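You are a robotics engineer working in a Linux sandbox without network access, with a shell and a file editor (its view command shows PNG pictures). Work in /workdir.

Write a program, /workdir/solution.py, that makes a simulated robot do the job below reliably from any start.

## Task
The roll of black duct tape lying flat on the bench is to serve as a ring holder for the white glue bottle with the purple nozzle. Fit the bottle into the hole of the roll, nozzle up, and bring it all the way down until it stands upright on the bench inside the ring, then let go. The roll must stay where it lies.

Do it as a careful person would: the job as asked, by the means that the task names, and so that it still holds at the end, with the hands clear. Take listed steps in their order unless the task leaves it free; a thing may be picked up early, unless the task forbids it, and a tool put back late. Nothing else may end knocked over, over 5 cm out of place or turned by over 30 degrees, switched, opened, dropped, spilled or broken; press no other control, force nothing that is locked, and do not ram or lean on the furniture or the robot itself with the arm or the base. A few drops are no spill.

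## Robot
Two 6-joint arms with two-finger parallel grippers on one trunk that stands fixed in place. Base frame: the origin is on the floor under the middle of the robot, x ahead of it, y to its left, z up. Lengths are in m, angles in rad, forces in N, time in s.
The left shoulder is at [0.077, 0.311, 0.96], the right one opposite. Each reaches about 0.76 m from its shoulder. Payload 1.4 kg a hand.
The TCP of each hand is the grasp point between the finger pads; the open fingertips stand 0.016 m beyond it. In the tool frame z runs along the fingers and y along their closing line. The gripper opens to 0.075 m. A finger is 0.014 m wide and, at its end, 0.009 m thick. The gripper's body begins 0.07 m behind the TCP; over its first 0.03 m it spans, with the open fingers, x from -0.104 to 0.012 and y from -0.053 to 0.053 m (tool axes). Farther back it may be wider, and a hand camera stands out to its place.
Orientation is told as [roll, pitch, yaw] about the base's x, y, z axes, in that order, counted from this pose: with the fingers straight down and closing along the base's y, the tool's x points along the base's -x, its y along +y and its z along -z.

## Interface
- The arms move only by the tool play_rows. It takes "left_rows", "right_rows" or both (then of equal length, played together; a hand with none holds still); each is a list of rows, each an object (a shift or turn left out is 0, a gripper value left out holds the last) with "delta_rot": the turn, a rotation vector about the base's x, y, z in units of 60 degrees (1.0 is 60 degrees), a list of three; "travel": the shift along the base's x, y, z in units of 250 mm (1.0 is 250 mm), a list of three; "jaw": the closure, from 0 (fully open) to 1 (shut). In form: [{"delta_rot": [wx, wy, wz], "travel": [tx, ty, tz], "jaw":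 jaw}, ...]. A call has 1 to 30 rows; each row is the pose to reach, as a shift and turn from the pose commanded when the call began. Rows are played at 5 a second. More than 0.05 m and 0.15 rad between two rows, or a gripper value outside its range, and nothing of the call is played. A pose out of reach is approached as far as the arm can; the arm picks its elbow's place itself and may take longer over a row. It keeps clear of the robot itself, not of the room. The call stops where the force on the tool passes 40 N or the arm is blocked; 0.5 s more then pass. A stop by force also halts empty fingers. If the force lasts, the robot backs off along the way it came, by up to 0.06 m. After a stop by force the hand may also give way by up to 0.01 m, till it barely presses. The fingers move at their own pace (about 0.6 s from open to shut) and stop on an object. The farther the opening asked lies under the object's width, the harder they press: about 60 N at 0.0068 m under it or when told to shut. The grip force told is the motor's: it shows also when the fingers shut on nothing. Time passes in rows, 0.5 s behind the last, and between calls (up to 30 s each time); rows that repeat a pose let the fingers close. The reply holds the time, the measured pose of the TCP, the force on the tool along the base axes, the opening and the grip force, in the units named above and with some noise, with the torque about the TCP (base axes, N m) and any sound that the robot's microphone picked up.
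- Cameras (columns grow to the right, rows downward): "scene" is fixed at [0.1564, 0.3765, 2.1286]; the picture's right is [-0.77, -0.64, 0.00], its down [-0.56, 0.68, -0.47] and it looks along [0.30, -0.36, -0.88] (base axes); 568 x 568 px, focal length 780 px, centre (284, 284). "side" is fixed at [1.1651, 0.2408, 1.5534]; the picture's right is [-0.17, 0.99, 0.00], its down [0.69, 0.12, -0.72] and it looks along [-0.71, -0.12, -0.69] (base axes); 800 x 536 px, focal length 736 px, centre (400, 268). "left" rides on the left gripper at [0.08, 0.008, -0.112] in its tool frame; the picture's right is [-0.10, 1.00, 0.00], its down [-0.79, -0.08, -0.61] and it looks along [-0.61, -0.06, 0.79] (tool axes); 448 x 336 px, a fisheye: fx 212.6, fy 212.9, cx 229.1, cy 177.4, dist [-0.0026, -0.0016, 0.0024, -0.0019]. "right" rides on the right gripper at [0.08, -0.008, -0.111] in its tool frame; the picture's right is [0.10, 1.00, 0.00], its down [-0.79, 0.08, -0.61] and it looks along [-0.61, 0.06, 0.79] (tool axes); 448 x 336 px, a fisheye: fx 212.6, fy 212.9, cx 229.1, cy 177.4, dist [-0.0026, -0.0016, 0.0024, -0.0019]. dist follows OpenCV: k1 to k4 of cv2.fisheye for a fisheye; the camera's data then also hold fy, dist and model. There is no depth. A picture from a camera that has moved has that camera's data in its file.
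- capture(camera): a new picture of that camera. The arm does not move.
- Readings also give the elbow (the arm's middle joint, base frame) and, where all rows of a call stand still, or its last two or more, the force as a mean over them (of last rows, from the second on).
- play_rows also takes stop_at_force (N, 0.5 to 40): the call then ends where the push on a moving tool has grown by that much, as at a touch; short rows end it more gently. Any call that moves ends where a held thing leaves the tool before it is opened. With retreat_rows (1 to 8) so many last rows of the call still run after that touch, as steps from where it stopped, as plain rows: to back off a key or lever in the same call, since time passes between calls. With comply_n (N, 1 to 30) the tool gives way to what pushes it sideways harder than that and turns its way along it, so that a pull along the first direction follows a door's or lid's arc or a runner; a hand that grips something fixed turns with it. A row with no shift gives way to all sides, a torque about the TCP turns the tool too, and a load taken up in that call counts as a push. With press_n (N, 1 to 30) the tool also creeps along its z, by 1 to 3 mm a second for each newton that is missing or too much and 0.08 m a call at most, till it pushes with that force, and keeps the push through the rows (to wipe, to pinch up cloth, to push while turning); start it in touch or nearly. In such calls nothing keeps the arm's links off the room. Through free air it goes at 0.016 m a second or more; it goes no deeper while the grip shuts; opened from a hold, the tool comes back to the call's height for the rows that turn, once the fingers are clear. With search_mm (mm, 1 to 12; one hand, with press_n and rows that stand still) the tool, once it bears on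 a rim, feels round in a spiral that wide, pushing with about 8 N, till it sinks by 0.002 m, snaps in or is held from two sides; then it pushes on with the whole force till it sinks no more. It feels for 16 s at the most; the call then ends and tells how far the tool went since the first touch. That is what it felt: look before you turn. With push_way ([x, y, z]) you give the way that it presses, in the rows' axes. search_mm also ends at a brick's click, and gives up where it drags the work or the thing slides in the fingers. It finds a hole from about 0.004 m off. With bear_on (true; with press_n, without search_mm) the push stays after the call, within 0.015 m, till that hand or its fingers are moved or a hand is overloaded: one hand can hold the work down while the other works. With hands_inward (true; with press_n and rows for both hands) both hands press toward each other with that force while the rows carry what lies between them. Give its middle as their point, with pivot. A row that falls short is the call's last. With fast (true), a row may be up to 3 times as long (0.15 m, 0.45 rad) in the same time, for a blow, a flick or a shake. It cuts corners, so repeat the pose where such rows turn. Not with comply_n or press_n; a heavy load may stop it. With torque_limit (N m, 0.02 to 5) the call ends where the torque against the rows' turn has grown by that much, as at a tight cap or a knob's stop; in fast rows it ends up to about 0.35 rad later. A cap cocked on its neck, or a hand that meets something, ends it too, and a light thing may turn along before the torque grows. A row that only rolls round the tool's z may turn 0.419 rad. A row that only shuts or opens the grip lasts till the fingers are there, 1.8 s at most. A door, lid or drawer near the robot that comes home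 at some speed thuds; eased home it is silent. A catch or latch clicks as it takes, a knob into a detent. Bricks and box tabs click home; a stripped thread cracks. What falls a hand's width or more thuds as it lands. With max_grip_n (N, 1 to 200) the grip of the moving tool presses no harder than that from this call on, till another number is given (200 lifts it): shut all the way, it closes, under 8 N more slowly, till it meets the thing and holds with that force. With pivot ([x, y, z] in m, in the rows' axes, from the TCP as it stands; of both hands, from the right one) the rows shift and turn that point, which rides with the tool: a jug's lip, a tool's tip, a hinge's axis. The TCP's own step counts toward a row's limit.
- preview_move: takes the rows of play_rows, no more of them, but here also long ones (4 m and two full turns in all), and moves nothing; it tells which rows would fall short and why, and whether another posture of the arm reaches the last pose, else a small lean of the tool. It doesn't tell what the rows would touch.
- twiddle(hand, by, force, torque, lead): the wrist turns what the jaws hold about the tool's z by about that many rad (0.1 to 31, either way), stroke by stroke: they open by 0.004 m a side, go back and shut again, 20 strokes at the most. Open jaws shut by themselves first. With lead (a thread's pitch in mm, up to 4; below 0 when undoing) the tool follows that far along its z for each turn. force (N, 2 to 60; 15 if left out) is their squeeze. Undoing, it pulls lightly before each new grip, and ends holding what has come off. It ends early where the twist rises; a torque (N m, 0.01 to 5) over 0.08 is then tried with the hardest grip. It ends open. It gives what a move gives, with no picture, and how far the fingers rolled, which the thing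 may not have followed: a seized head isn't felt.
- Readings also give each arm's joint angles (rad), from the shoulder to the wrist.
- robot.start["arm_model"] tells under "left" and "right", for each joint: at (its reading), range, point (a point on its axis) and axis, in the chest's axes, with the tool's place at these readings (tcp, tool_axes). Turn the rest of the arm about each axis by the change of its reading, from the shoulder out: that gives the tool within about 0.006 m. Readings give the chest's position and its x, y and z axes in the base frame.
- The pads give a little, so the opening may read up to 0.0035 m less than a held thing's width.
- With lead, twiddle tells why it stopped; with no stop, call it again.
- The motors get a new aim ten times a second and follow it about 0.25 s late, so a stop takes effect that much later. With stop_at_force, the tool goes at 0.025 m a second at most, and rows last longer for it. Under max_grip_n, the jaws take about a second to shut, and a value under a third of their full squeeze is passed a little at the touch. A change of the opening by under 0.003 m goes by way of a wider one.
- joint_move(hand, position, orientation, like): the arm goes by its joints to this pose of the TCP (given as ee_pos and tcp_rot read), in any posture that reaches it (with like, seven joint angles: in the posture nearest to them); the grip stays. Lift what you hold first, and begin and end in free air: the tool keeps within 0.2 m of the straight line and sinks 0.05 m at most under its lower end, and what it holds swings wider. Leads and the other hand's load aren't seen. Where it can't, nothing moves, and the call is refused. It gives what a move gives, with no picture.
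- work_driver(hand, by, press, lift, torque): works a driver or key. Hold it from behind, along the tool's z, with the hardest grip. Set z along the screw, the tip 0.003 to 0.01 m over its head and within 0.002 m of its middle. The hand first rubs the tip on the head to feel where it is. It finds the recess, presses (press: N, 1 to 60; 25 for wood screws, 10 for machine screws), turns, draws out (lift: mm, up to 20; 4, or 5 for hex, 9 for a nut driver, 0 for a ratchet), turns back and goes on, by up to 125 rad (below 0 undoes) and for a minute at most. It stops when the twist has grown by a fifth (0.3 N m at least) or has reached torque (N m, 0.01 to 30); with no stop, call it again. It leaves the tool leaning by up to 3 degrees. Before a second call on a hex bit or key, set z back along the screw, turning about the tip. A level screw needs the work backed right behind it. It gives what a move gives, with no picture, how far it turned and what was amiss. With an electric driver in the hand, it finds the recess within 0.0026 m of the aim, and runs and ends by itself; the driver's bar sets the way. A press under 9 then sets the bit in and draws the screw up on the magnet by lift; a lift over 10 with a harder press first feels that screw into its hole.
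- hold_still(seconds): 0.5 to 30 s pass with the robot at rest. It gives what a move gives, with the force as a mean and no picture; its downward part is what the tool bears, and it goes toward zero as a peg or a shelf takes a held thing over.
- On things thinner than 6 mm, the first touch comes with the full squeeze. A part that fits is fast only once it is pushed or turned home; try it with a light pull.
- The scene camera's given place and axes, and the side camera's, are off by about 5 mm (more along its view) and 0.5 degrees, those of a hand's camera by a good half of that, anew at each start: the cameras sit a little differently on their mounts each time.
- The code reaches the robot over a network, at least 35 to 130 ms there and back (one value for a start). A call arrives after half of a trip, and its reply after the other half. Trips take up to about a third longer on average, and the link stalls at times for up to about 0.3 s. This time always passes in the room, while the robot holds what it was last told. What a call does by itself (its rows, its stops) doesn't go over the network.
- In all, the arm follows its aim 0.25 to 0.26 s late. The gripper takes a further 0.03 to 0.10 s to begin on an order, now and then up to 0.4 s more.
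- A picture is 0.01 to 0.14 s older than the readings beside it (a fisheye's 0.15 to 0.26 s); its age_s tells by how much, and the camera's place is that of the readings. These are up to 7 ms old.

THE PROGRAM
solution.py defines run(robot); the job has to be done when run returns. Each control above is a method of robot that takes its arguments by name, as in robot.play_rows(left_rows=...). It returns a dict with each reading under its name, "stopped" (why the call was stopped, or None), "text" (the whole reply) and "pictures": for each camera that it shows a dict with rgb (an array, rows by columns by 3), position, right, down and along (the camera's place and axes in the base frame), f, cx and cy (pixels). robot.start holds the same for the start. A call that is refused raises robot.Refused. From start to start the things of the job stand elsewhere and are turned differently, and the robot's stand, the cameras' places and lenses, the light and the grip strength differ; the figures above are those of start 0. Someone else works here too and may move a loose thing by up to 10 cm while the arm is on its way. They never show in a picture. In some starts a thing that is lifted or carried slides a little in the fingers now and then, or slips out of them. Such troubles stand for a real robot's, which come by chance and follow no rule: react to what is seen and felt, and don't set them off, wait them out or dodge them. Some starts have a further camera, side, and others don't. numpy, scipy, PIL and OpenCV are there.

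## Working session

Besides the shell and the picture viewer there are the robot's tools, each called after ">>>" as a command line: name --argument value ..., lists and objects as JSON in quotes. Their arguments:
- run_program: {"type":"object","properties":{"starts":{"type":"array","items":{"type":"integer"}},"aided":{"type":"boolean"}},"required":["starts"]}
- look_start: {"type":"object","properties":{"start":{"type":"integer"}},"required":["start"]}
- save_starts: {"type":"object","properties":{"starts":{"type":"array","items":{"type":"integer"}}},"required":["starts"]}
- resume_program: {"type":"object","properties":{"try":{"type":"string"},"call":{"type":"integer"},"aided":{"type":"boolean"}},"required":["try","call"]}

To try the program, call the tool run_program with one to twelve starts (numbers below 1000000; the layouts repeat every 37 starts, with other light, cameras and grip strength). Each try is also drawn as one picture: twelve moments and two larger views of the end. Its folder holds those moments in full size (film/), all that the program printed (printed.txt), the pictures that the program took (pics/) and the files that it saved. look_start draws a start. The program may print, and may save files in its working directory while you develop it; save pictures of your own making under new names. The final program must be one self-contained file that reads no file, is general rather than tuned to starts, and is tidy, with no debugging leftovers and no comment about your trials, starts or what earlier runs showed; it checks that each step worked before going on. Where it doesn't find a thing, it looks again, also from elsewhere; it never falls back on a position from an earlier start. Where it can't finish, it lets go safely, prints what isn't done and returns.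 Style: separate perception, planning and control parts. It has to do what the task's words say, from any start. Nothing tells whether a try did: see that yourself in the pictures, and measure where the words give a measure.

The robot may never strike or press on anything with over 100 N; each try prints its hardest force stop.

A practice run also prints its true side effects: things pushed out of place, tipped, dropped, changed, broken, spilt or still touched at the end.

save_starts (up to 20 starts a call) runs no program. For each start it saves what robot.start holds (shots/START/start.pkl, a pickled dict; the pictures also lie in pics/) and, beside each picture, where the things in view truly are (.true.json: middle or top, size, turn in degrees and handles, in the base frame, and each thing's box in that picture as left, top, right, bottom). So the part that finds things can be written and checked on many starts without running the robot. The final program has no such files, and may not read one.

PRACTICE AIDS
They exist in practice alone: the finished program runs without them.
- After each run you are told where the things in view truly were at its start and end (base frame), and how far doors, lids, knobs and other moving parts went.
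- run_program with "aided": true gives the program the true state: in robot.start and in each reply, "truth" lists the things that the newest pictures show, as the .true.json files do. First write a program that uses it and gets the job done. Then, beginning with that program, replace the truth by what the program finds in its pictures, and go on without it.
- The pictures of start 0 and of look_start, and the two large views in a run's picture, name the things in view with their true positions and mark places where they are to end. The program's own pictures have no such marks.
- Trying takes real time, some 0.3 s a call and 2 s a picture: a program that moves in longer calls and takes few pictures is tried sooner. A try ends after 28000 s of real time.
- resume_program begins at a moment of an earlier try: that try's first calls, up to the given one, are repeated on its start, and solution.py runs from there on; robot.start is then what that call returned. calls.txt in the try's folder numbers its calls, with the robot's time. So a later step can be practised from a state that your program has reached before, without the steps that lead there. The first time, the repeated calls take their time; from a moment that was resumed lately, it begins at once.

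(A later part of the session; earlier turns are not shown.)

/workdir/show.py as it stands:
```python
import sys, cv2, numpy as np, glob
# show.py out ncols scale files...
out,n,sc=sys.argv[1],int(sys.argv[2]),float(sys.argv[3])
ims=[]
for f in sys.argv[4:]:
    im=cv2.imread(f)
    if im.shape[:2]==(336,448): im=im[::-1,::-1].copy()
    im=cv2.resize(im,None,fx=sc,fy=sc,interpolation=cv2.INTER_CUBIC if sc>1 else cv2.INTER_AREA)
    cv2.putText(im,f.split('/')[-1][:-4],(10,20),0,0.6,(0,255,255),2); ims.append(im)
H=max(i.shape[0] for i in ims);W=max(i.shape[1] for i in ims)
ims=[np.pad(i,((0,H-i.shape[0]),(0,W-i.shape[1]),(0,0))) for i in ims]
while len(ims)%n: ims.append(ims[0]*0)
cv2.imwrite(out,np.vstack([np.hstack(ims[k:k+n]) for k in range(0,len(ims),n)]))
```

View /workdir/v/a.png

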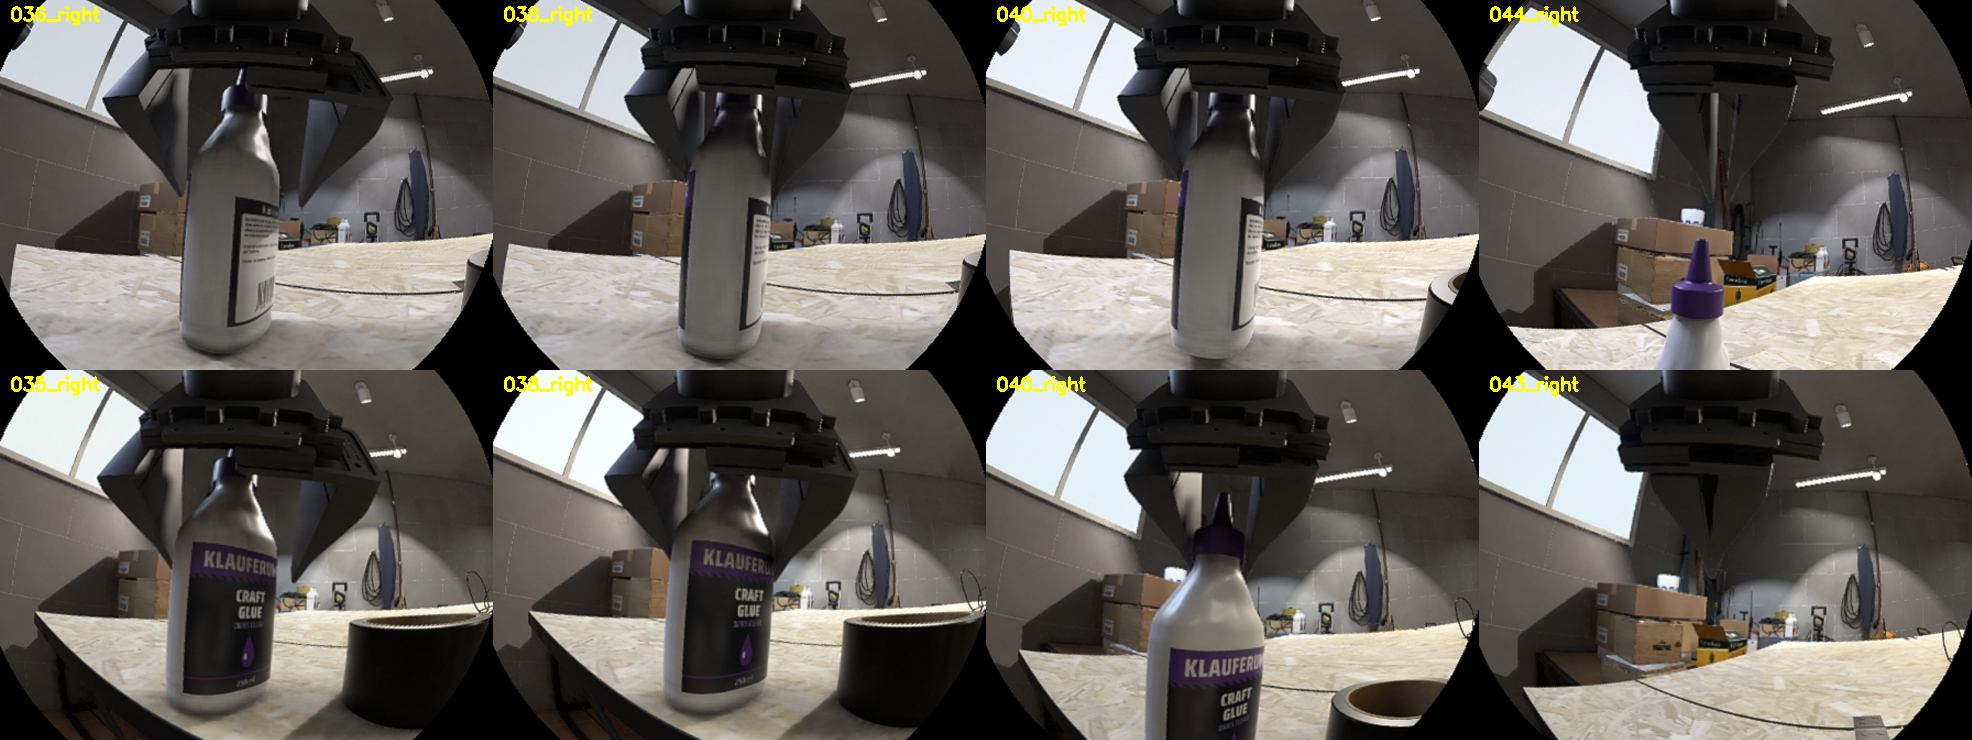

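```bash
cd /workdir; cat > an3.py <<'E'
from base import *
import sys
np.set_printoptions(precision=3,suppress=True,linewidth=200)
log=pickle.load(open(f'runs/005_start27/log.pkl','rb'))
q0=None;k=0
for e in log:
    if e[0]=='move' and e[1]=='right':
        r=e[4];qm=np.array(r['right_joint angles'])
        if e[2]=='stair' and q0 is None: q0=pq
        pq=e[3]
        k+=1
        if e[2]=='stair' and not (8<k<24 or 24<=k<42) : continue
        print(r['t'],e[2],'cmd',np.delete((e[3]-q0)*1000,2).round().astype(int) if q0 is not None else '','err',np.delete((qm-e[3])*1000,2).round().astype(int), 'q',np.delete((qm-q0)*1000,2).round().astype(int) if q0 is not None else np.delete(qm,2))
print(q0)
E
python3 an3.py; python3 -c "import matplotlib; print(matplotlib.__version__)"
```

```text
18.3  cmd  err [ 0 -8  1  3  0  5] q [0.426 0.494 1.426 0.52  1.571 0.005]
19.5  cmd  err [  2 -18  19  -5   2   7] q [0.428 0.876 0.867 0.696 1.573 0.007]
20.5  cmd  err [  0  24 -16  10   0   3] q [0.426 0.749 1.267 0.271 1.571 0.003]
21.9  cmd  err [  0  15 -15  11  -2   2] q [0.426 0.316 1.751 0.213 1.569 0.002]
23.6  cmd  err [  0 -11  -8  14   2   2] q [ 0.675  0.365  1.874 -0.237  1.573  0.002]
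24.8  cmd  err [  0 -15   5  20   3   2] q [ 0.675  0.67   1.663 -0.316  1.574  0.002]
27.0  cmd  err [  0 -13   8  -2   3   2] q [ 0.675  0.972  1.154 -0.126  1.574  0.002]
30.0  cmd  err [ -1 -11   2  -2   7  -2] q [ 0.674  0.974  1.148 -0.126  1.578 -0.002]
31.6  cmd  err [-1 42 10 49  2  0] q [ 0.674  0.892  1.244 -0.129  1.573  0.   ]
33.5  cmd  err [-1 40 26 34  2  0] q [0.674 0.738 1.204 0.065 1.573 0.   ]
34.4 stair cmd [ 2  4 -4  4  3  3] err [-3 38 13 54 -1 -3] q [-1 42  9 58  2  0]
35.1 stair cmd [ 4  8 -8  8  6  6] err [-4 34 17 48 -3 -6] q [ 0 42  9 56  2  0]
35.9 stair cmd [  6  12 -12  12   8   8] err [-6 28 21 44 -6 -8] q [ 0 40  9 56  2  0]
36.6 stair cmd [  8  16 -16  16  11  11] err [-4 24 23 49 -4 -2] q [ 4 40  7 65  7  9]
37.4 stair cmd [ 10  20 -20  20  14  14] err [-3 22 27 45 -4 -5] q [ 7 42  7 65 10  9]
38.1 stair cmd [ 12  24 -24  24  17  17] err [-3 18 22 50 -3 -1] q [ 9 42 -2 74 14 16]
38.9 stair cmd [ 14  28 -28  28  20  20] err [-3 14 26 46 -3 -4] q [11 42 -2 74 16 16]
39.6 stair cmd [ 16  32 -32  32  22  22] err [-5 12 22 52 -8 -6] q [ 11  44 -10  84  14  16]
40.4 stair cmd [ 18  36 -36  36  25  25] err [-2  6 26 48 -3 -4] q [ 16  42 -10  84  22  21]
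41.1 stair cmd [ 20  40 -40  40  28  28] err [-4  2 31 42 -6 -7] q [16 42 -9 82 22 21]
41.9 stair cmd [ 22  44 -44  44  31  31] err [-2  2 32 44  0 -8] q [ 20  46 -12  88  31  23]
42.6 stair cmd [ 24  48 -48  48  34  34] err [-3  3 27 50 -4 -8] q [ 21  51 -21  98  29  26]
43.4 stair cmd [ 22  44 -44  44  31  31] err [-2  8 21 54 -2 -5] q [ 20  52 -23  98  29  26]
44.1 stair cmd [ 20  40 -40  40  28  28] err [-2 11 17 58  0 -2] q [ 18  51 -23  98  28  26]
44.9 stair cmd [ 18  36 -36  36  25  25] err [ 0 15 17 50  4 -1] q [ 18  51 -19  86  29  24]
45.6 stair cmd [ 16  32 -32  32  22  22] err [ 2 19 13 54  7  2] q [ 18  51 -19  86  29  24]
46.4 stair cmd [ 14  28 -28  28  20  20] err [ 2 23  9 58  5  1] q [ 16  51 -19  86  24  21]
47.1 stair cmd [ 12  24 -24  24  17  17] err [ 4 27  5 62  5  4] q [ 16  51 -19  86  22  21]
47.9 stair cmd [ 10  20 -20  20  14  14] err [ 3 29  3 62  0  7] q [ 13  49 -17  82  14  21]
48.6 stair cmd [  8  16 -16  16  11  11] err [ 3 33  4 61  3  8] q [ 11  49 -12  77  14  19]
49.4 stair cmd [  6  12 -12  12   8   8] err [ 5 37  0 63  6 11] q [ 11  49 -12  75  14  19]
50.1 stair cmd [ 4  8 -8  8  6  6] err [ 3 39  6 59  2 10] q [ 7 47 -2 67  7 16]
50.9 stair cmd [ 2  4 -4  4  3  3] err [ 5 42  6 58  4  6] q [ 7 46  2 62  7  9]
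51.6 stair cmd [0 0 0 0 0 0] err [ 6 44  4 62  7  9] q [ 6 44  4 62  7  9]
52.4 stair cmd [-2 -4  4 -4 -3 -3] err [ 4 46  0 66  5  0] q [ 2 42  4 62  2 -3]
53.1 stair cmd [-4 -8  8 -8 -6 -6] err [ 4 45  4 61  6  3] q [ 0 37 12 53  0 -3]
53.9 stair cmd [ -6 -12  12 -12  -8  -8] err [ 5 45  0 65  7  5] q [-1 33 12 53 -2 -3]
54.6 stair cmd [ -8 -16  16 -16 -11 -11] err [ 1 41  7 60 -1  8] q [ -7  25  23  44 -12  -3]
55.4 stair cmd [-10 -20  20 -20 -14 -14] err [ 3 41  5 64  3  5] q [ -7  21  25  44 -11  -9]
56.1 stair cmd [-12 -24  24 -24 -17 -17] err [ 4 36  9 58  5  5] q [ -8  12  33  34 -12 -12]
56.9 stair cmd [-14 -28  28 -28 -20 -20] err [ 6 39  7 62  8  8] q [ -8  11  35  34 -12 -12]
70.8 step cmd [ 20  40 -40  40  28  28] err [-4  6 26 51 -9 -7] q [ 16  46 -14  91  19  21]
72.3 hold cmd [ 20  40 -40  40  28  28] err [ -4   6  26  51 -11  -9] q [ 16  46 -14  91  17  19]
73.3 step cmd [-20 -40  40 -40 -28 -28] err [ 5 44  7 60  9  5] q [-15   4  47  20 -19 -23]
74.9 hold cmd [-20 -40  40 -40 -28 -28] err [ 3 44  7 60  9  5] q [-17   4  47  20 -19 -23]
75.8 step cmd [ 40  80 -80  80  56  56] err [-1 13 23 43 -7 -4] q [ 39  93 -57 123  49  52]
77.4 hold cmd [ 40  80 -80  80  56  56] err [-1 11 21 43 -7 -4] q [ 39  91 -59 123  49  52]
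78.6 step cmd [-40 -80  80 -80 -56 -56] err [-1 30 14 52  2  5] q [-41 -50  94 -28 -54 -51]
80.2 hold cmd [-40 -80  80 -80 -56 -56] err [-1 30 14 52  3  5] q [-41 -50  94 -28 -53 -51]
81.1 step cmd [ 16  32 -32  32  22  22] err [ -2   3  34  40  -5 -10] q [14 35  2 72 17 12]
82.7 hold cmd [ 16  32 -32  32  22  22] err [  0   5  32  40  -6 -10] q [16 37  0 72 16 12]
83.4 step cmd [-16 -32  32 -32 -22 -22] err [ 4 43  5 67  7  1] q [-12  11  37  35 -16 -21]
84.9 hold cmd [-16 -32  32 -32 -22 -22] err [ 4 43  5 67  7  1] q [-12  11  37  35 -16 -21]
85.7 step cmd [ 12  24 -24  24  17  17] err [-3  2 28 44 -7 -7] q [ 9 26  4 68 10 10]
87.2 hold cmd [ 12  24 -24  24  17  17] err [-3  2 28 44 -7 -7] q [ 9 26  4 68 10 10]
88.0 step cmd [-12 -24  24 -24 -17 -17] err [ 5 43  6 58  3  3] q [ -7  19  30  34 -14 -14]
89.5 hold cmd [-12 -24  24 -24 -17 -17] err [ 5 43  6 58  5  3] q [ -7  19  30  34 -12 -14]
90.3 step cmd [ 10  20 -20  20  14  14] err [-6  3 29 47 -5 -9] q [ 4 23  9 67  9  5]
91.8 hold cmd [ 10  20 -20  20  14  14] err [-6  3 29 47 -5 -9] q [ 4 23  9 67  9  5]
92.5 step cmd [-10 -20  20 -20 -14 -14] err [ 3 38  8 57 -2  5] q [ -7  18  28  37 -16  -9]
94.1 hold cmd [-10 -20  20 -20 -14 -14] err [ 3 38  8 57 -2  5] q [ -7  18  28  37 -16  -9]
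94.8 step cmd [  8  16 -16  16  11  11] err [-4  3 39 40 -4 -4] q [ 4 19 23 56  7  7]
96.4 hold cmd [  8  16 -16  16  11  11] err [-4  3 39 40 -4 -4] q [ 4 19 23 56  7  7]
97.1 step cmd [ -8 -16  16 -16 -11 -11] err [ 5 34  3 69  7  4] q [-3 18 19 53 -4 -7]
98.7 hold cmd [ -8 -16  16 -16 -11 -11] err [ 5 34  3 67  7  4] q [-3 18 19 51 -4 -7]
99.4 step cmd [0 0 0 0 0 0] err [ 0 18 19 51 -2 -5] q [ 0 18 19 51 -2 -5]
101.0 hold cmd [0 0 0 0 0 0] err [ 0 18 19 51 -2 -5] q [ 0 18 19 51 -2 -5]
103.5  cmd [-249 -190  468 -278    0    0] err [ 3 37  7 59  0 -2] q [-246 -153  475 -219    0   -2]
[0.675 0.698 0.    1.178 0.031 1.571 0.   ]Traceback (most recent call last):
  File "<string>", line 1, in <module>
    import matplotlib; print(matplotlib.__version__)
    ^^^^^^^^^^^^^^^^^
ModuleNotFoundError: No module named 'matplotlib'
```

```bash
cd /workdir; mkdir -p src; cat > src/a_geom.py <<'E'
import cv2
import numpy as np

# ----------------------------------------------------------------------------
# Geometry
# ----------------------------------------------------------------------------

UP = np.array([0.0, 0.0, 1.0])
FINGERS_DOWN = np.diag([-1.0, 1.0, -1.0])


def rotation(vector):
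    return cv2.Rodrigues(np.asarray(vector, float))[0]


def rotation_vector(matrix):
    axis = 0.5 * np.array([matrix[2, 1] - matrix[1, 2], matrix[0, 2] - matrix[2, 0],
                           matrix[1, 0] - matrix[0, 1]])
    sine, cosine = np.linalg.norm(axis), 0.5 * (np.trace(matrix) - 1)
    if cosine < -0.99:
        return cv2.Rodrigues(np.ascontiguousarray(matrix))[0].ravel()
    return axis if sine < 1e-9 else axis * np.arctan2(sine, cosine) / sine


def unit(vectors):
    return vectors / np.maximum(np.linalg.norm(vectors, axis=-1, keepdims=True), 1e-12)


def level(angle):
    """Horizontal unit vector with this compass angle."""
    return np.array([np.cos(angle), np.sin(angle), 0.0])


def bearing(vector):
    return np.arctan2(vector[1], vector[0])


def wrap(angle, period=2 * np.pi):
    return (angle + period / 2) % period - period / 2


class Pose:
    """A place p and axes R (columns)."""

    def __init__(self, p=(0.0, 0.0, 0.0), R=None):
        self.p = np.array(p, float)
        self.R = np.eye(3) if R is None else np.array(R, float)

    def __matmul__(self, other):
        return Pose(self.R @ other.p + self.p, self.R @ other.R)

    def inverse(self):
        return Pose(-self.R.T @ self.p, self.R.T)

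    def apply(self, points):
        return np.asarray(points) @ self.R.T + self.p

    def moved(self, shift=(0.0, 0.0, 0.0), turn=(0.0, 0.0, 0.0)):
        return Pose(self.p + shift, rotation(turn) @ self.R)

    def minus(self, other):
        """Shift and turn that lead from the other pose to this one."""
        return np.r_[self.p - other.p, rotation_vector(self.R @ other.R.T)]

    def toward(self, other, share):
        step = share * other.minus(self)
        return self.moved(step[:3], step[3:])

    @property
    def yaw(self):
        return bearing(self.R[:, 0])

    @property
    def tilt(self):
        return np.arccos(np.clip(self.R[2, 2], -1, 1))


def upright(place, yaw=0.0):
    return Pose(place, rotation(yaw * UP))


def tool_pose(place, heading, dip):
    """Fingers along the heading, dipping below the horizontal, closing horizontally."""
    return Pose(place, rotation(heading * UP) @ rotation([0, dip - np.pi / 2, 0]) @ FINGERS_DOWN)


class Chain:
    """Kinematics of one arm, as its motors read it."""

    def __init__(self, start, side):
        model = start["arm_model"][side]
        chest = Pose(start["chest position"], np.array(start["chest axes"]).T)
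        self.home = np.array(model["at"])
        self.limits = np.array(model["range"])
        self.points = chest.apply(model["point"])
        self.axes = unit(np.array(model["axis"]) @ chest.R.T)
        left, _, right = np.linalg.svd(np.array(model["tool_axes"]).T)
        self.tool = chest @ Pose(model["tcp"], left @ right)
        self.root = self.points[0]

    def links(self, joints):
        """The tool's pose, and a point and the direction of every joint's axis."""
        frame, points, axes = Pose(), [], []
        for point, axis, change in zip(self.points, self.axes, joints - self.home):
            points.append(frame.apply(point))
            axes.append(frame.R @ axis)
            turn = rotation(axis * change)
            frame = frame @ Pose(point - turn @ point, turn)
        return frame @ self.tool, np.array(points), np.array(axes)

    def forward(self, joints):
        return self.links(joints)[0]

    def inverse(self, goal, seed=None):
        """Joint angles for the goal, or None where it is out of reach."""
        joints = np.array(self.home if seed is None else seed)
        for _ in range(40):
            pose, points, axes = self.links(joints)
            error = goal.minus(pose) * [1, 1, 1, 0.3, 0.3, 0.3]
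            if np.linalg.norm(error) < 5e-5:
                return joints
            jacobian = np.vstack([np.cross(axes, pose.p - points).T, 0.3 * axes.T])
            step = jacobian.T @ np.linalg.solve(jacobian @ jacobian.T + 2e-5 * np.eye(6), error)
            step *= min(1.0, 0.4 / max(np.abs(step).max(), 1e-9))
            joints = np.clip(joints + step, *self.limits.T)
        return None
E
cat > src/d_arm0.py <<'E'

# ----------------------------------------------------------------------------
# Control
# ----------------------------------------------------------------------------

STIFFNESS = np.array([80.0, 80.0, 1.0, 80.0, 11.5, 11.5, 11.5])
FRICTION = np.array([0.003, 0.017, 0.0, 0.011, 0.008, 0.004, 0.004])
BOTTLE_WEIGHT = 3.1


class Interrupted(Exception):
    pass


class Arm:
    def __init__(self, robot, side):
        self.robot, self.side = robot, side
        self.chain = Chain(robot.start, side)
        self.aim = self.chain.home.copy()
        self.load = 0.0
        self.load_at = np.zeros(3)
        self.bias = np.zeros(7)
        self.friction = FRICTION.copy()
        self.read(robot.start)

    def read(self, reply):
        self.reply = reply
        roll, pitch, yaw = reply[self.side + "_tcp_rot"]
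        axes = rotation([0, 0, yaw]) @ rotation([0, pitch, 0]) @ rotation([roll, 0, 0])
        self.reading = Pose(reply[self.side + "_ee_pos"], axes @ FINGERS_DOWN)
        self.joints = np.array(reply[self.side + "_joint angles"])
        self.opening = reply[self.side + "_opening"]

    def sag(self, joints, load):
        pose, points, axes = self.chain.links(joints)
        lever = np.cross(axes, pose.apply(self.load_at) - points)
        return -load * lever[:, 2] / STIFFNESS

    def play(self, aims, jaw=None, **options):
        origin = self.chain.forward(self.aim)
        rows = []
        for aim in aims:
            step = self.chain.forward(aim).minus(origin)
            rows.append({"travel": (step[:3] / 0.25).tolist(), "delta_rot": (step[3:] / (np.pi / 3)).tolist()})
            if jaw is not None:
                rows[-1]["jaw"] = jaw
        self.read(self.robot.play_rows(**{self.side + "_rows": rows}, **options))
        self.aim = np.array(aims[-1])
        if self.reply["stopped"]:
            self.aim = self.joints.copy()
            raise Interrupted(self.reply["stopped"])

    def move(self, goal, step=0.02, load=None, tag=''):
        load = self.load if load is None else load
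        start = self.chain.forward(self.joints)
        change = goal.minus(start)
        count = int(np.ceil(max(1, np.linalg.norm(change[:3]) / step, np.linalg.norm(change[3:]) / (3.5 * step))))
        before = self.joints
        joints, aims, way = self.joints, [], np.zeros(7)
        for k in range(1, count + 1):
            ahead = self.chain.inverse(start.toward(goal, k / count), joints)
            if ahead is None:
                raise Interrupted('out of reach')
            way = np.where(np.abs(ahead - joints) > 0.0015 / count, np.sign(ahead - joints), 0)
            joints = ahead
            aims.append(joints - self.sag(joints, load) - self.bias + way * self.friction)
        self.load = load
        fine = []
        last = self.aim
        for a in aims:
            d = self.chain.forward(a).minus(self.chain.forward(last))
            n = int(np.ceil(max(np.linalg.norm(d[:3]) / 0.045, np.linalg.norm(d[3:]) / 0.13, 1e-6)))
            fine += [last + (a - last) * i / n for i in range(1, n + 1)]
            last = a
        self.play(fine)
        LOG.append((tag, self.side, before, joints, self.joints, self.aim, self.sag(joints, load), way, load))
E
cat > exp3.py <<'E'
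import pickle
LOG=[]
def thing(r,name):
    for t in r['truth']:
        if t['name']==name: return t
def run(robot):
    b=thing(robot.start,'glue bottle'); r=thing(robot.start,'duct tape roll')
    B=np.array(b['centre']); T=np.array(r['centre'])
    A=Arm(robot,'right'); dip=np.radians(22)
    def tell(tag):
        b=thing(A.reply,'glue bottle')
        print(f"{A.reply['t']:.1f} {tag} op {A.opening} tcp {A.reading.p}",b and (b['centre'],b['yaw'],b['tilt']),A.reply.get('heard',''))
        return b
    hd=bearing(B-A.chain.root); u=level(hd); G=np.r_[B[:2],0.888]
    try:
        A.move(tool_pose(G-0.13*u+[0,0,0.07],hd,dip),0.035)
        A.move(tool_pose(G-0.07*u+[0,0,0.005],hd,dip))
        x=robot.capture(camera='side'); b=thing(x,'glue bottle'); r=thing(x,'duct tape roll')
        if np.linalg.norm(B-b['centre'])+np.linalg.norm(T-r['centre'])>0.005: print('MOVED',b['centre'],r['centre']); return
        A.move(tool_pose(G,hd,dip),0.01)
        A.play([A.aim]*4,jaw=1.0,max_grip_n=GRIP); tell('shut')
        g=A.reading
        A.move(g.moved([0,0,0.012]),0.004,load=BOTTLE_WEIGHT,tag='lift'); tell('lift')
        ht=bearing(T-A.chain.root); v=unit((T-B)*[1,1,0])
        n=np.r_[T[:2],g.p[2]]-0.10*v
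        A.move(Pose(n+[0,0,0.012],g.R).moved(turn=(bearing(n-A.chain.root)-hd)*UP),0.015,tag='carry'); tell('carry')
        for z in (0.03,0.045,0.062):
            A.move(Pose(n+[0,0,z],g.R).moved(turn=(bearing(n-A.chain.root)-hd)*UP),0.015,tag='up'); tell('up')
        goal=Pose(np.r_[T[:2],g.p[2]+0.062],g.R).moved(turn=(ht-hd)*UP)
        A.move(goal,0.02,tag='over')
        for z in (0.06,0.058,0.056,0.055,0.055,0.04,0.03,0.02,0.01,0.0,-0.006):
            b=tell('align')
            e=np.r_[T[:2]-b['centre'][:2],0.8875+z-b['centre'][2]]
            A.move(Pose(A.reading.p+e,goal.R),0.006,tag='align')
        tell('down')
        A.move(A.reading,0.005,load=0.0,tag='unload'); tell('unloaded')
        A.play([A.aim]*3,jaw=0.0); tell('open')
        A.move(A.reading.moved(-0.09*level(ht)+[0,0,0.03]),0.015); tell('back')
    except Interrupted as e:
        print('INT',e); tell('int'); A.read(robot.hold_still(seconds=1)); tell('after')
        robot.capture(camera='right');robot.capture(camera='side')
    finally:
        pickle.dump(LOG,open('log.pkl','wb'))
GRIP=40
E
cat src/a_geom.py src/d_arm0.py exp3.py > solution.py
```

```text
(no output)
```

>>> run_program --starts '[64,53,21,101,90,58]' --aided true

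```text
start 64: the program ran to its end; ended at 32 s after 25 calls; force stops 0; side effects: none; picture: runs/006_start64/film.png
truly, at the start (base frame, m): glue bottle middle [0.586, 0.121, 0.887], turned 24.0 degrees; strand board bench top middle [1.067, -0.4, 0.791], turned -90.0 degrees; duct tape roll middle [0.605, -0.053, 0.825], turned -52.0 degrees
truly, at the end (base frame, m): glue bottle middle [0.606, -0.052, 0.887], turned 17.0 degrees; strand board bench top middle [1.067, -0.4, 0.791], turned -90.0 degrees; duct tape roll middle [0.605, -0.053, 0.825], turned -52.0 degrees; pliers handle middle [0.654, -0.27, 0.809], turned to 0.0 degrees (shut 0.0, open 28.0); pliers middle [0.68, -0.273, 0.808], turned -121.0 degrees; tape strip middle [0.805, -0.118, 0.8], turned -87.0 degrees; roller wheel middle [0.658, -0.389, 0.816], turned to -0.2 degrees (shut 0.0, open 360.0); seam roller middle [0.619, -0.451, 0.812], turned -122.0 degrees; tape strip middle [0.799, -0.41, 0.8], turned -86.0 degrees
truly, parts that move: pliers handle turns from 0 (shut) to 28 (open) degrees: 0 at the start, 0 to 0 on the way, 0 at the end; roller wheel turns from 0 (shut) to 360 (open) degrees: -0.2 at the start, -0.2 to -0.2 on the way, -0.2 at the end
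9.4 shut op 0.0422 tcp [0.5858 0.1201 0.8859] ([0.581, 0.127, 0.888], 29.0, 1) 
10.9 lift op 0.0422 tcp [0.5869 0.1198 0.902 ] ([0.581, 0.127, 0.901], 29.0, 1) 
12.6 carry op 0.0425 tcp [0.5923 0.0462 0.9002] ([0.587, 0.055, 0.9], 25.0, 1) 
13.6 up op 0.0425 tcp [0.5926 0.0465 0.9173] ([0.587, 0.055, 0.917], 25.0, 1) 
14.4 up op 0.0425 tcp [0.5926 0.0475 0.9346] ([0.588, 0.055, 0.934], 25.0, 1) 
15.1 up op 0.0425 tcp [0.593  0.0474 0.9508] ([0.588, 0.055, 0.951], 25.0, 1) 
16.9 align op 0.0425 tcp [ 0.6053 -0.0538  0.9493] ([0.602, -0.048, 0.95], 16.0, 1) 
18.0 align op 0.0425 tcp [ 0.6084 -0.0596  0.9466] ([0.605, -0.053, 0.948], 16.0, 0) 
18.9 align op 0.0425 tcp [ 0.6077 -0.0584  0.9435] ([0.605, -0.053, 0.945], 16.0, 0) 
19.7 align op 0.0425 tcp [ 0.6073 -0.0581  0.9423] ([0.605, -0.053, 0.944], 16.0, 0) 
20.4 align op 0.0425 tcp [ 0.6075 -0.0588  0.941 ] ([0.605, -0.053, 0.942], 16.0, 0) 
21.3 align op 0.0425 tcp [ 0.607  -0.0594  0.9422] ([0.604, -0.053, 0.943], 16.0, 0) 
22.5 align op 0.0425 tcp [ 0.607  -0.0596  0.925 ] ([0.604, -0.053, 0.926], 16.0, 1) 
23.5 align op 0.042 tcp [ 0.6073 -0.06    0.9161] ([0.604, -0.053, 0.918], 16.0, 0) 
24.4 align op 0.0418 tcp [ 0.6066 -0.06    0.9041] ([0.604, -0.053, 0.905], 17.0, 0) 
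25.4 align op 0.0417 tcp [ 0.6065 -0.06    0.8962] ([0.604, -0.053, 0.898], 17.0, 0) 
26.4 align op 0.0417 tcp [ 0.6069 -0.0597  0.8867] ([0.604, -0.053, 0.888], 17.0, 0) 
27.4 down op 0.0417 tcp [ 0.6089 -0.0581  0.8859] ([0.606, -0.052, 0.888], 17.0, 0) 
28.1 unloaded op 0.0417 tcp [ 0.6085 -0.058   0.8855] ([0.606, -0.052, 0.888], 17.0, 0) 
29.5 open op 0.0749 tcp [ 0.6085 -0.0578  0.8854] ([0.606, -0.052, 0.887], 17.0, 0) 
31.5 back op 0.0749 tcp [ 0.5261 -0.0951  0.9168] ([0.606, -0.052, 0.887], 17.0, 0)

start 53: the program ran to its end; ended at 37 s after 25 calls; force stops 0; side effects: tape roll was pushed out of place; picture: runs/006_start53/film.png
truly, at the start (base frame, m): glue bottle middle [0.615, 0.118, 0.887], turned -168.0 degrees; strand board bench top middle [1.017, -0.35, 0.791], turned -90.0 degrees; duct tape roll middle [0.594, -0.043, 0.825], turned -52.0 degrees; pliers handle middle [0.604, -0.22, 0.809], turned to 0.0 degrees (shut 0.0, open 28.0); pliers middle [0.63, -0.223, 0.808], turned -121.0 degrees
truly, at the end (base frame, m): glue bottle middle [0.603, 0.022, 0.887], turned -132.0 degrees; strand board bench top middle [1.017, -0.35, 0.791], turned -90.0 degrees; duct tape roll middle [0.6, -0.103, 0.825], turned -39.0 degrees; pliers handle middle [0.604, -0.22, 0.809], turned to 0.0 degrees (shut 0.0, open 28.0); pliers middle [0.63, -0.223, 0.808], turned -121.0 degrees; tape strip middle [0.755, -0.068, 0.8], turned -87.0 degrees; roller wheel middle [0.608, -0.339, 0.816], turned to -0.2 degrees (shut 0.0, open 360.0); seam roller middle [0.569, -0.401, 0.812], turned -122.0 degrees; tape strip middle [0.749, -0.36, 0.8], turned -86.0 degrees
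truly, parts that move: pliers handle turns from 0 (shut) to 28 (open) degrees: 0 at the start, 0 to 0 on the way, 0 at the end; roller wheel turns from 0 (shut) to 360 (open) degrees: -0.2 at the start, -0.2 to -0.2 on the way, -0.2 at the end
8.9 shut op 0.0438 tcp [0.6152 0.1172 0.8869] ([0.615, 0.121, 0.888], -157.0, 1) 
10.4 lift op 0.0443 tcp [0.6211 0.1217 0.9181] ([0.613, 0.122, 0.887], -151.0, 0) 
12.2 carry op 0.0327 tcp [0.6115 0.0623 0.9199] ([0.603, 0.063, 0.888], -155.0, 1) 
13.2 up op 0.0327 tcp [0.6079 0.0591 0.9211] ([0.598, 0.059, 0.888], -155.0, 2) 
14.0 up op 0.0327 tcp [0.6073 0.0579 0.9346] ([0.597, 0.058, 0.902], -155.0, 3) 
14.7 up op 0.0327 tcp [0.6072 0.0575 0.9526] ([0.597, 0.057, 0.92], -155.0, 3) 
16.5 align op 0.0322 tcp [ 0.5941 -0.041   0.9528] ([0.585, -0.039, 0.921], -162.0, 3) 
18.1 align op 0.0322 tcp [ 0.6031 -0.0444  0.9831] ([0.594, -0.043, 0.951], -162.0, 2) 
18.9 align op 0.0322 tcp [ 0.6019 -0.0439  0.9805] ([0.593, -0.044, 0.95], -163.0, 2) 
19.8 align op 0.0322 tcp [ 0.6025 -0.0426  0.9723] ([0.594, -0.043, 0.942], -163.0, 2) 
20.6 align op 0.0322 tcp [ 0.603  -0.043   0.9741] ([0.595, -0.043, 0.942], -163.0, 2) 
21.3 align op 0.0322 tcp [ 0.6015 -0.0429  0.9746] ([0.593, -0.044, 0.943], -163.0, 2) 
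22.5 align op 0.0322 tcp [ 0.6066 -0.0409  0.9686] ([0.599, -0.041, 0.938], -163.0, 2) 
23.9 align op 0.0322 tcp [ 0.6086 -0.041   0.9685] ([0.601, -0.04, 0.938], -163.0, 2) 
25.6 align op 0.0319 tcp [ 0.6103 -0.0392  0.9676] ([0.603, -0.039, 0.938], -162.0, 2) 
27.6 align op 0.0323 tcp [ 0.6118 -0.0388  0.9664] ([0.604, -0.038, 0.937], -162.0, 2) 
30.0 align op 0.032 tcp [ 0.6151 -0.0355  0.9657] ([0.607, -0.035, 0.937], -161.0, 2) 
32.8 down op 0.032 tcp [ 0.6179 -0.0344  0.9649] ([0.609, -0.034, 0.936], -161.0, 4) 
33.6 unloaded op 0.032 tcp [ 0.6179 -0.0335  0.9664] ([0.609, -0.034, 0.936], -161.0, 4) 
35.1 open op 0.0751 tcp [ 0.617  -0.0342  0.9634] ([0.603, 0.022, 0.887], -132.0, 0) 
37.1 back op 0.0751 tcp [ 0.5361 -0.0715  0.9935] ([0.603, 0.022, 0.887], -132.0, 0)

start 21: the program ran to its end; ended at 40 s after 25 calls; force stops 0; side effects: tape roll was pushed out of place; glue was dropped, not set down; picture: runs/006_start21/film.png
truly, at the start (base frame, m): glue bottle middle [0.623, 0.141, 0.887], turned -156.0 degrees; strand board bench top middle [1.067, -0.4, 0.791], turned -90.0 degrees; duct tape roll middle [0.683, -0.059, 0.825], turned -52.0 degrees
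truly, at the end (base frame, m): glue bottle middle [0.679, 0.06, 0.821], turned 176.0 degrees; strand board bench top middle [1.067, -0.4, 0.791], turned -90.0 degrees; duct tape roll middle [0.705, -0.116, 0.825], turned -49.0 degrees; pliers handle middle [0.654, -0.27, 0.809], turned to 0.0 degrees (shut 0.0, open 28.0); tape strip middle [0.805, -0.118, 0.801], turned -86.0 degrees; pliers middle [0.68, -0.273, 0.808], turned -120.0 degrees; roller wheel middle [0.659, -0.388, 0.816], turned to -0.2 degrees (shut 0.0, open 360.0); seam roller middle [0.62, -0.451, 0.812], turned -122.0 degrees; tape strip middle [0.799, -0.41, 0.8], turned -85.0 degrees
truly, parts that move: pliers handle turns from 0 (shut) to 28 (open) degrees: 0 at the start, 0 to 0 on the way, 0 at the end; roller wheel turns from 0 (shut) to 360 (open) degrees: -0.2 at the start, -0.2 to -0.2 on the way, -0.2 at the end
9.4 shut op 0.0436 tcp [0.6227 0.1411 0.8855] ([0.622, 0.144, 0.888], -153.0, 1) 
11.6 lift op 0.0289 tcp [0.6285 0.1469 0.933 ] ([0.621, 0.144, 0.888], -148.0, 0) 
13.8 carry op 0.0289 tcp [0.6616 0.0465 0.933 ] ([0.652, 0.047, 0.888], -155.0, 1) 
14.8 up op 0.0289 tcp [0.6598 0.0436 0.9325] ([0.65, 0.043, 0.888], -156.0, 1) 
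15.8 up op 0.0289 tcp [0.6542 0.036  0.9354] ([0.642, 0.034, 0.889], -156.0, 4) 
16.6 up op 0.0289 tcp [0.6534 0.0363 0.9519] ([0.641, 0.034, 0.906], -156.0, 4) 
18.4 align op 0.0286 tcp [ 0.6809 -0.0541  0.9495] ([0.668, -0.056, 0.898], -166.0, 3) 
20.8 align op 0.0286 tcp [ 0.6955 -0.057   1.0001] ([0.683, -0.059, 0.949], -166.0, 3) 
21.6 align op 0.0286 tcp [ 0.6948 -0.0562  1.    ] ([0.684, -0.062, 0.948], -167.0, 3) 
22.6 align op 0.0286 tcp [ 0.6944 -0.0538  0.9974] ([0.683, -0.059, 0.946], -167.0, 3) 
23.4 align op 0.0286 tcp [ 0.6947 -0.0547  0.996 ] ([0.683, -0.059, 0.945], -167.0, 3) 
24.4 align op 0.0286 tcp [ 0.694  -0.0536  0.9925] ([0.682, -0.059, 0.942], -166.0, 4) 
25.6 align op 0.0286 tcp [ 0.6974 -0.0534  0.9885] ([0.687, -0.057, 0.938], -166.0, 2) 
27.0 align op 0.0286 tcp [ 0.7008 -0.0523  0.9878] ([0.692, -0.055, 0.937], -166.0, 1) 
28.8 align op 0.0286 tcp [ 0.7017 -0.0524  0.9869] ([0.693, -0.054, 0.937], -166.0, 1) 
30.9 align op 0.0286 tcp [ 0.7034 -0.0526  0.9866] ([0.695, -0.053, 0.937], -166.0, 1) 
33.3 align op 0.0286 tcp [ 0.7047 -0.052   0.9855] ([0.696, -0.053, 0.937], -166.0, 1) 
36.1 down op 0.0286 tcp [ 0.7052 -0.0515  0.9853] ([0.697, -0.053, 0.938], -166.0, 1) 
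36.9 unloaded op 0.0286 tcp [ 0.705  -0.0501  0.9868] ([0.697, -0.053, 0.938], -166.0, 1) 
38.3 open op 0.0748 tcp [ 0.7045 -0.0496  0.9867] ([0.698, -0.036, 0.933], -150.0, 11) 
40.3 back op 0.0748 tcp [ 0.6195 -0.0829  1.0181] ([0.679, 0.06, 0.821], 176.0, 90)

start 101: the program ran to its end; ended at 31 s after 25 calls; force stops 0; side effects: none; picture: runs/006_start101/film.png
truly, at the start (base frame, m): glue bottle middle [0.586, 0.121, 0.887], turned 24.0 degrees; strand board bench top middle [1.067, -0.4, 0.791], turned -90.0 degrees; duct tape roll middle [0.605, -0.053, 0.825], turned -52.0 degrees
truly, at the end (base frame, m): glue bottle middle [0.609, -0.054, 0.887], turned 15.0 degrees; strand board bench top middle [1.067, -0.4, 0.791], turned -90.0 degrees; duct tape roll middle [0.605, -0.053, 0.825], turned -52.0 degrees; pliers handle middle [0.654, -0.27, 0.809], turned to 0.0 degrees (shut 0.0, open 28.0); pliers middle [0.68, -0.273, 0.808], turned -120.0 degrees; tape strip middle [0.805, -0.118, 0.8], turned -87.0 degrees; roller wheel middle [0.659, -0.388, 0.816], turned to -0.2 degrees (shut 0.0, open 360.0); seam roller middle [0.62, -0.451, 0.812], turned -122.0 degrees; tape strip middle [0.799, -0.41, 0.8], turned -85.0 degrees
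truly, parts that move: pliers handle turns from 0 (shut) to 28 (open) degrees: 0 at the start, 0 to 0 on the way, 0 at the end; roller wheel turns from 0 (shut) to 360 (open) degrees: -0.2 at the start, -0.2 to -0.2 on the way, -0.2 at the end
9.4 shut op 0.0425 tcp [0.5871 0.1196 0.8863] ([0.582, 0.127, 0.888], 29.0, 2) 
11.0 lift op 0.0425 tcp [0.5878 0.1194 0.9014] ([0.582, 0.127, 0.901], 29.0, 2) 
12.6 carry op 0.0425 tcp [0.5947 0.0461 0.8982] ([0.589, 0.054, 0.898], 23.0, 2) 
13.6 up op 0.0425 tcp [0.5945 0.0479 0.9181] ([0.59, 0.054, 0.918], 24.0, 2) 
14.4 up op 0.0425 tcp [0.5951 0.0473 0.9345] ([0.59, 0.054, 0.935], 24.0, 2) 
15.1 up op 0.0425 tcp [0.5931 0.047  0.9499] ([0.589, 0.053, 0.95], 23.0, 2) 
16.9 align op 0.0425 tcp [ 0.6055 -0.0529  0.9492] ([0.602, -0.047, 0.95], 15.0, 2) 
17.9 align op 0.0425 tcp [ 0.6093 -0.0586  0.9487] ([0.605, -0.052, 0.95], 15.0, 2) 
18.8 align op 0.0425 tcp [ 0.6095 -0.0596  0.9434] ([0.605, -0.053, 0.945], 15.0, 2) 
19.5 align op 0.0425 tcp [ 0.6089 -0.0591  0.941 ] ([0.605, -0.052, 0.943], 15.0, 2) 
20.3 align op 0.0425 tcp [ 0.61   -0.0605  0.9413] ([0.606, -0.054, 0.943], 15.0, 2) 
21.1 align op 0.0425 tcp [ 0.6086 -0.0583  0.9414] ([0.605, -0.053, 0.942], 15.0, 2) 
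22.3 align op 0.0425 tcp [ 0.6085 -0.0592  0.9248] ([0.605, -0.053, 0.926], 15.0, 2) 
23.3 align op 0.0425 tcp [ 0.6084 -0.0598  0.9151] ([0.605, -0.053, 0.917], 15.0, 2) 
24.2 align op 0.0425 tcp [ 0.6074 -0.0605  0.9041] ([0.604, -0.054, 0.906], 15.0, 2) 
25.2 align op 0.0425 tcp [ 0.6072 -0.0587  0.8944] ([0.604, -0.054, 0.896], 15.0, 2) 
26.2 align op 0.0425 tcp [ 0.6086 -0.0574  0.8865] ([0.606, -0.053, 0.888], 15.0, 2) 
27.2 down op 0.0425 tcp [ 0.6099 -0.0568  0.886 ] ([0.607, -0.052, 0.888], 15.0, 2) 
28.0 unloaded op 0.0425 tcp [ 0.6098 -0.0572  0.8858] ([0.607, -0.052, 0.888], 15.0, 2) 
29.3 open op 0.0751 tcp [ 0.6098 -0.0572  0.8856] ([0.609, -0.054, 0.887], 15.0, 0) 
31.3 back op 0.0751 tcp [ 0.5282 -0.095   0.9177] ([0.609, -0.054, 0.887], 15.0, 0)

start 90: the program ran to its end; ended at 39 s after 25 calls; force stops 0; side effects: glue on the floor; picture: runs/006_start90/film.png
truly, at the start (base frame, m): glue bottle middle [0.615, 0.118, 0.887], turned -168.0 degrees; strand board bench top middle [1.017, -0.35, 0.791], turned -90.0 degrees; duct tape roll middle [0.594, -0.043, 0.825], turned -52.0 degrees; pliers handle middle [0.604, -0.22, 0.809], turned to 0.0 degrees (shut 0.0, open 28.0); pliers middle [0.63, -0.223, 0.808], turned -121.0 degrees; roller wheel middle [0.608, -0.339, 0.816], turned to -0.2 degrees (shut 0.0, open 360.0); seam roller middle [0.569, -0.401, 0.812], turned -122.0 degrees
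truly, at the end (base frame, m): glue bottle middle [0.355, -0.03, 0.021], turned -180.0 degrees; strand board bench top middle [1.017, -0.35, 0.791], turned -90.0 degrees; duct tape roll middle [0.599, -0.084, 0.825], turned -39.0 degrees; pliers handle middle [0.604, -0.22, 0.809], turned to 0.0 degrees (shut 0.0, open 28.0); pliers middle [0.63, -0.223, 0.808], turned -121.0 degrees; tape strip middle [0.755, -0.068, 0.8], turned -87.0 degrees; roller wheel middle [0.608, -0.339, 0.816], turned to -0.2 degrees (shut 0.0, open 360.0); seam roller middle [0.569, -0.401, 0.812], turned -122.0 degrees; tape strip middle [0.749, -0.36, 0.8], turned -86.0 degrees
truly, parts that move: pliers handle turns from 0 (shut) to 28 (open) degrees: 0 at the start, 0 to 0 on the way, 0 at the end; roller wheel turns from 0 (shut) to 360 (open) degrees: -0.2 at the start, -0.2 to -0.2 on the way, -0.2 at the end
9.3 shut op 0.0437 tcp [0.6162 0.1169 0.8882] ([0.614, 0.12, 0.888], -157.0, 0) 
10.9 lift op 0.0437 tcp [0.6175 0.1179 0.9012] ([0.615, 0.12, 0.898], -157.0, 0) 
12.5 carry op 0.0309 tcp [0.6172 0.067  0.9419] ([0.614, 0.084, 0.889], -151.0, 12) 
13.7 up op 0.0309 tcp [0.6138 0.0649 0.9424] ([0.611, 0.079, 0.889], -151.0, 11) 
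14.7 up op 0.0309 tcp [0.6086 0.0589 0.9444] ([0.603, 0.072, 0.889], -152.0, 11) 
15.5 up op 0.0309 tcp [0.6071 0.0576 0.952 ] ([0.6, 0.07, 0.896], -152.0, 12) 
17.3 align op 0.0309 tcp [ 0.5943 -0.0367  0.9543] ([0.589, -0.022, 0.901], -158.0, 12) 
19.7 align op 0.0308 tcp [ 0.6003 -0.0565  1.0029] ([0.595, -0.043, 0.949], -159.0, 12) 
20.5 align op 0.0308 tcp [ 0.5992 -0.0563  1.001 ] ([0.595, -0.045, 0.948], -160.0, 12) 
21.3 align op 0.0308 tcp [ 0.5976 -0.0534  0.9959] ([0.594, -0.043, 0.943], -159.0, 12) 
22.1 align op 0.0308 tcp [ 0.5987 -0.0532  0.9955] ([0.595, -0.043, 0.942], -159.0, 12) 
22.9 align op 0.0308 tcp [ 0.5977 -0.0533  0.9948] ([0.593, -0.043, 0.941], -159.0, 12) 
24.1 align op 0.0308 tcp [ 0.6005 -0.0521  0.9918] ([0.598, -0.041, 0.939], -159.0, 11) 
25.4 align op 0.0308 tcp [ 0.6028 -0.0517  0.9907] ([0.601, -0.039, 0.939], -159.0, 11) 
27.2 align op 0.0306 tcp [ 0.6051 -0.0506  0.9898] ([0.603, -0.038, 0.939], -160.0, 11) 
29.4 align op 0.03 tcp [ 0.6073 -0.0482  0.9884] ([0.605, -0.037, 0.939], -161.0, 8) 
31.9 align op 0.0295 tcp [ 0.6099 -0.0438  0.9879] ([0.608, -0.035, 0.939], -163.0, 8) 
34.9 down op 0.0294 tcp [ 0.61   -0.0416  0.9874] ([0.608, -0.034, 0.939], -163.0, 7) 
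35.7 unloaded op 0.0294 tcp [ 0.6096 -0.0405  0.9891] ([0.608, -0.034, 0.939], -164.0, 7) 
37.2 open op 0.075 tcp [ 0.6088 -0.0392  0.9885] ([0.6, -0.021, 0.937], -162.0, 4) 
39.4 back op 0.075 tcp [ 0.5256 -0.0807  1.017 ] ([0.355, -0.03, 0.021], -180.0, 90) thud, thud

start 58: the program ran to its end; ended at 33 s after 25 calls; force stops 0; side effects: none; picture: runs/006_start58/film.png
truly, at the start (base frame, m): glue bottle middle [0.623, 0.141, 0.887], turned -156.0 degrees; strand board bench top middle [1.067, -0.4, 0.791], turned -90.0 degrees; duct tape roll middle [0.683, -0.059, 0.825], turned -52.0 degrees
truly, at the end (base frame, m): glue bottle middle [0.684, -0.06, 0.887], turned -171.0 degrees; strand board bench top middle [1.067, -0.4, 0.791], turned -90.0 degrees; duct tape roll middle [0.683, -0.059, 0.825], turned -52.0 degrees; pliers handle middle [0.654, -0.27, 0.809], turned to 0.0 degrees (shut 0.0, open 28.0); pliers middle [0.68, -0.273, 0.808], turned -121.0 degrees; tape strip middle [0.805, -0.118, 0.8], turned -87.0 degrees; roller wheel middle [0.658, -0.389, 0.816], turned to -0.2 degrees (shut 0.0, open 360.0); seam roller middle [0.619, -0.451, 0.812], turned -122.0 degrees; tape strip middle [0.799, -0.41, 0.8], turned -86.0 degrees
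truly, parts that move: pliers handle turns from 0 (shut) to 28 (open) degrees: 0 at the start, 0 to 0 on the way, 0 at the end; roller wheel turns from 0 (shut) to 360 (open) degrees: -0.2 at the start, -0.2 to -0.2 on the way, -0.2 at the end
9.8 shut op 0.0441 tcp [0.6248 0.14   0.8871] ([0.622, 0.143, 0.888], -155.0, 1) 
11.4 lift op 0.0441 tcp [0.6259 0.1403 0.9031] ([0.623, 0.143, 0.902], -155.0, 1) 
13.6 carry op 0.0441 tcp [0.6535 0.0356 0.8987] ([0.651, 0.038, 0.898], -163.0, 1) 
14.6 up op 0.0441 tcp [0.6542 0.0363 0.9179] ([0.651, 0.038, 0.918], -163.0, 1) 
15.4 up op 0.0441 tcp [0.6546 0.0364 0.9351] ([0.652, 0.039, 0.935], -163.0, 1) 
16.2 up op 0.0441 tcp [0.6543 0.0361 0.9509] ([0.652, 0.038, 0.95], -163.0, 1) 
18.0 align op 0.0441 tcp [ 0.6816 -0.0588  0.9494] ([0.679, -0.057, 0.95], -171.0, 1) 
18.8 align op 0.0441 tcp [ 0.6835 -0.0593  0.9487] ([0.68, -0.058, 0.95], -171.0, 1) 
19.6 align op 0.0441 tcp [ 0.6865 -0.0586  0.9482] ([0.683, -0.057, 0.949], -171.0, 1) 
20.6 align op 0.0441 tcp [ 0.6863 -0.0601  0.9436] ([0.683, -0.058, 0.945], -171.0, 1) 
21.4 align op 0.0441 tcp [ 0.6853 -0.0609  0.9409] ([0.682, -0.059, 0.942], -171.0, 1) 
22.1 align op 0.0441 tcp [ 0.6853 -0.0607  0.9404] ([0.682, -0.059, 0.942], -171.0, 1) 
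23.3 align op 0.0441 tcp [ 0.6846 -0.0601  0.926 ] ([0.682, -0.059, 0.927], -171.0, 1) 
24.5 align op 0.0441 tcp [ 0.6849 -0.0608  0.9163] ([0.682, -0.059, 0.917], -171.0, 1) 
25.5 align op 0.0441 tcp [ 0.6844 -0.0609  0.9059] ([0.681, -0.06, 0.907], -171.0, 1) 
26.5 align op 0.0441 tcp [ 0.6839 -0.0601  0.8941] ([0.681, -0.059, 0.895], -171.0, 1) 
27.5 align op 0.0441 tcp [ 0.685  -0.0601  0.8877] ([0.682, -0.059, 0.889], -171.0, 1) 
28.5 down op 0.0441 tcp [ 0.6865 -0.0592  0.8864] ([0.684, -0.059, 0.888], -171.0, 1) 
29.5 unloaded op 0.0441 tcp [ 0.6855 -0.059   0.8857] ([0.683, -0.059, 0.888], -171.0, 1) 
30.9 open op 0.075 tcp [ 0.6856 -0.0593  0.8858] ([0.684, -0.06, 0.887], -171.0, 0) 
32.9 back op 0.075 tcp [ 0.6016 -0.0924  0.9166] ([0.684, -0.06, 0.887], -171.0, 0)
```

```bash
cd /workdir; rm -rf runs/00[356]*/film; P=runs/005_start27/pics; Q=runs/005_start16/pics; ls $P | grep png | tr '\n' ' '; python3 show.py v/a.png 4 1.1 $(ls $P/*_left.png | sed -n '3p;5p;7p;8p') $(ls $P/*_right.png | sed -n '2p;4p') $(ls $P/*_left.png | tail -2) $(ls $Q/*_left.png | sed -n '3p;5p;7p;8p')
```

```text
000_left.png 000_right.png 000_scene.png 000_side.png 002_left.png 004_left.png 007_left.png 009_left.png 011_left.png 013_left.png 015_left.png 018_left.png 022_right.png 024_right.png 026_right.png 028_right.png 031_right.png 033_right.png 035_right.png 038_right.png 040_right.png 041_side.png 043_right.png 044_side.png 101_right.png 105_right.png 108_right.png 112_right.png 136_right.png 137_side.png 139_right.png 140_side.png 143_left.png 145_left.png 146_side.png 147_scene.png 
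```

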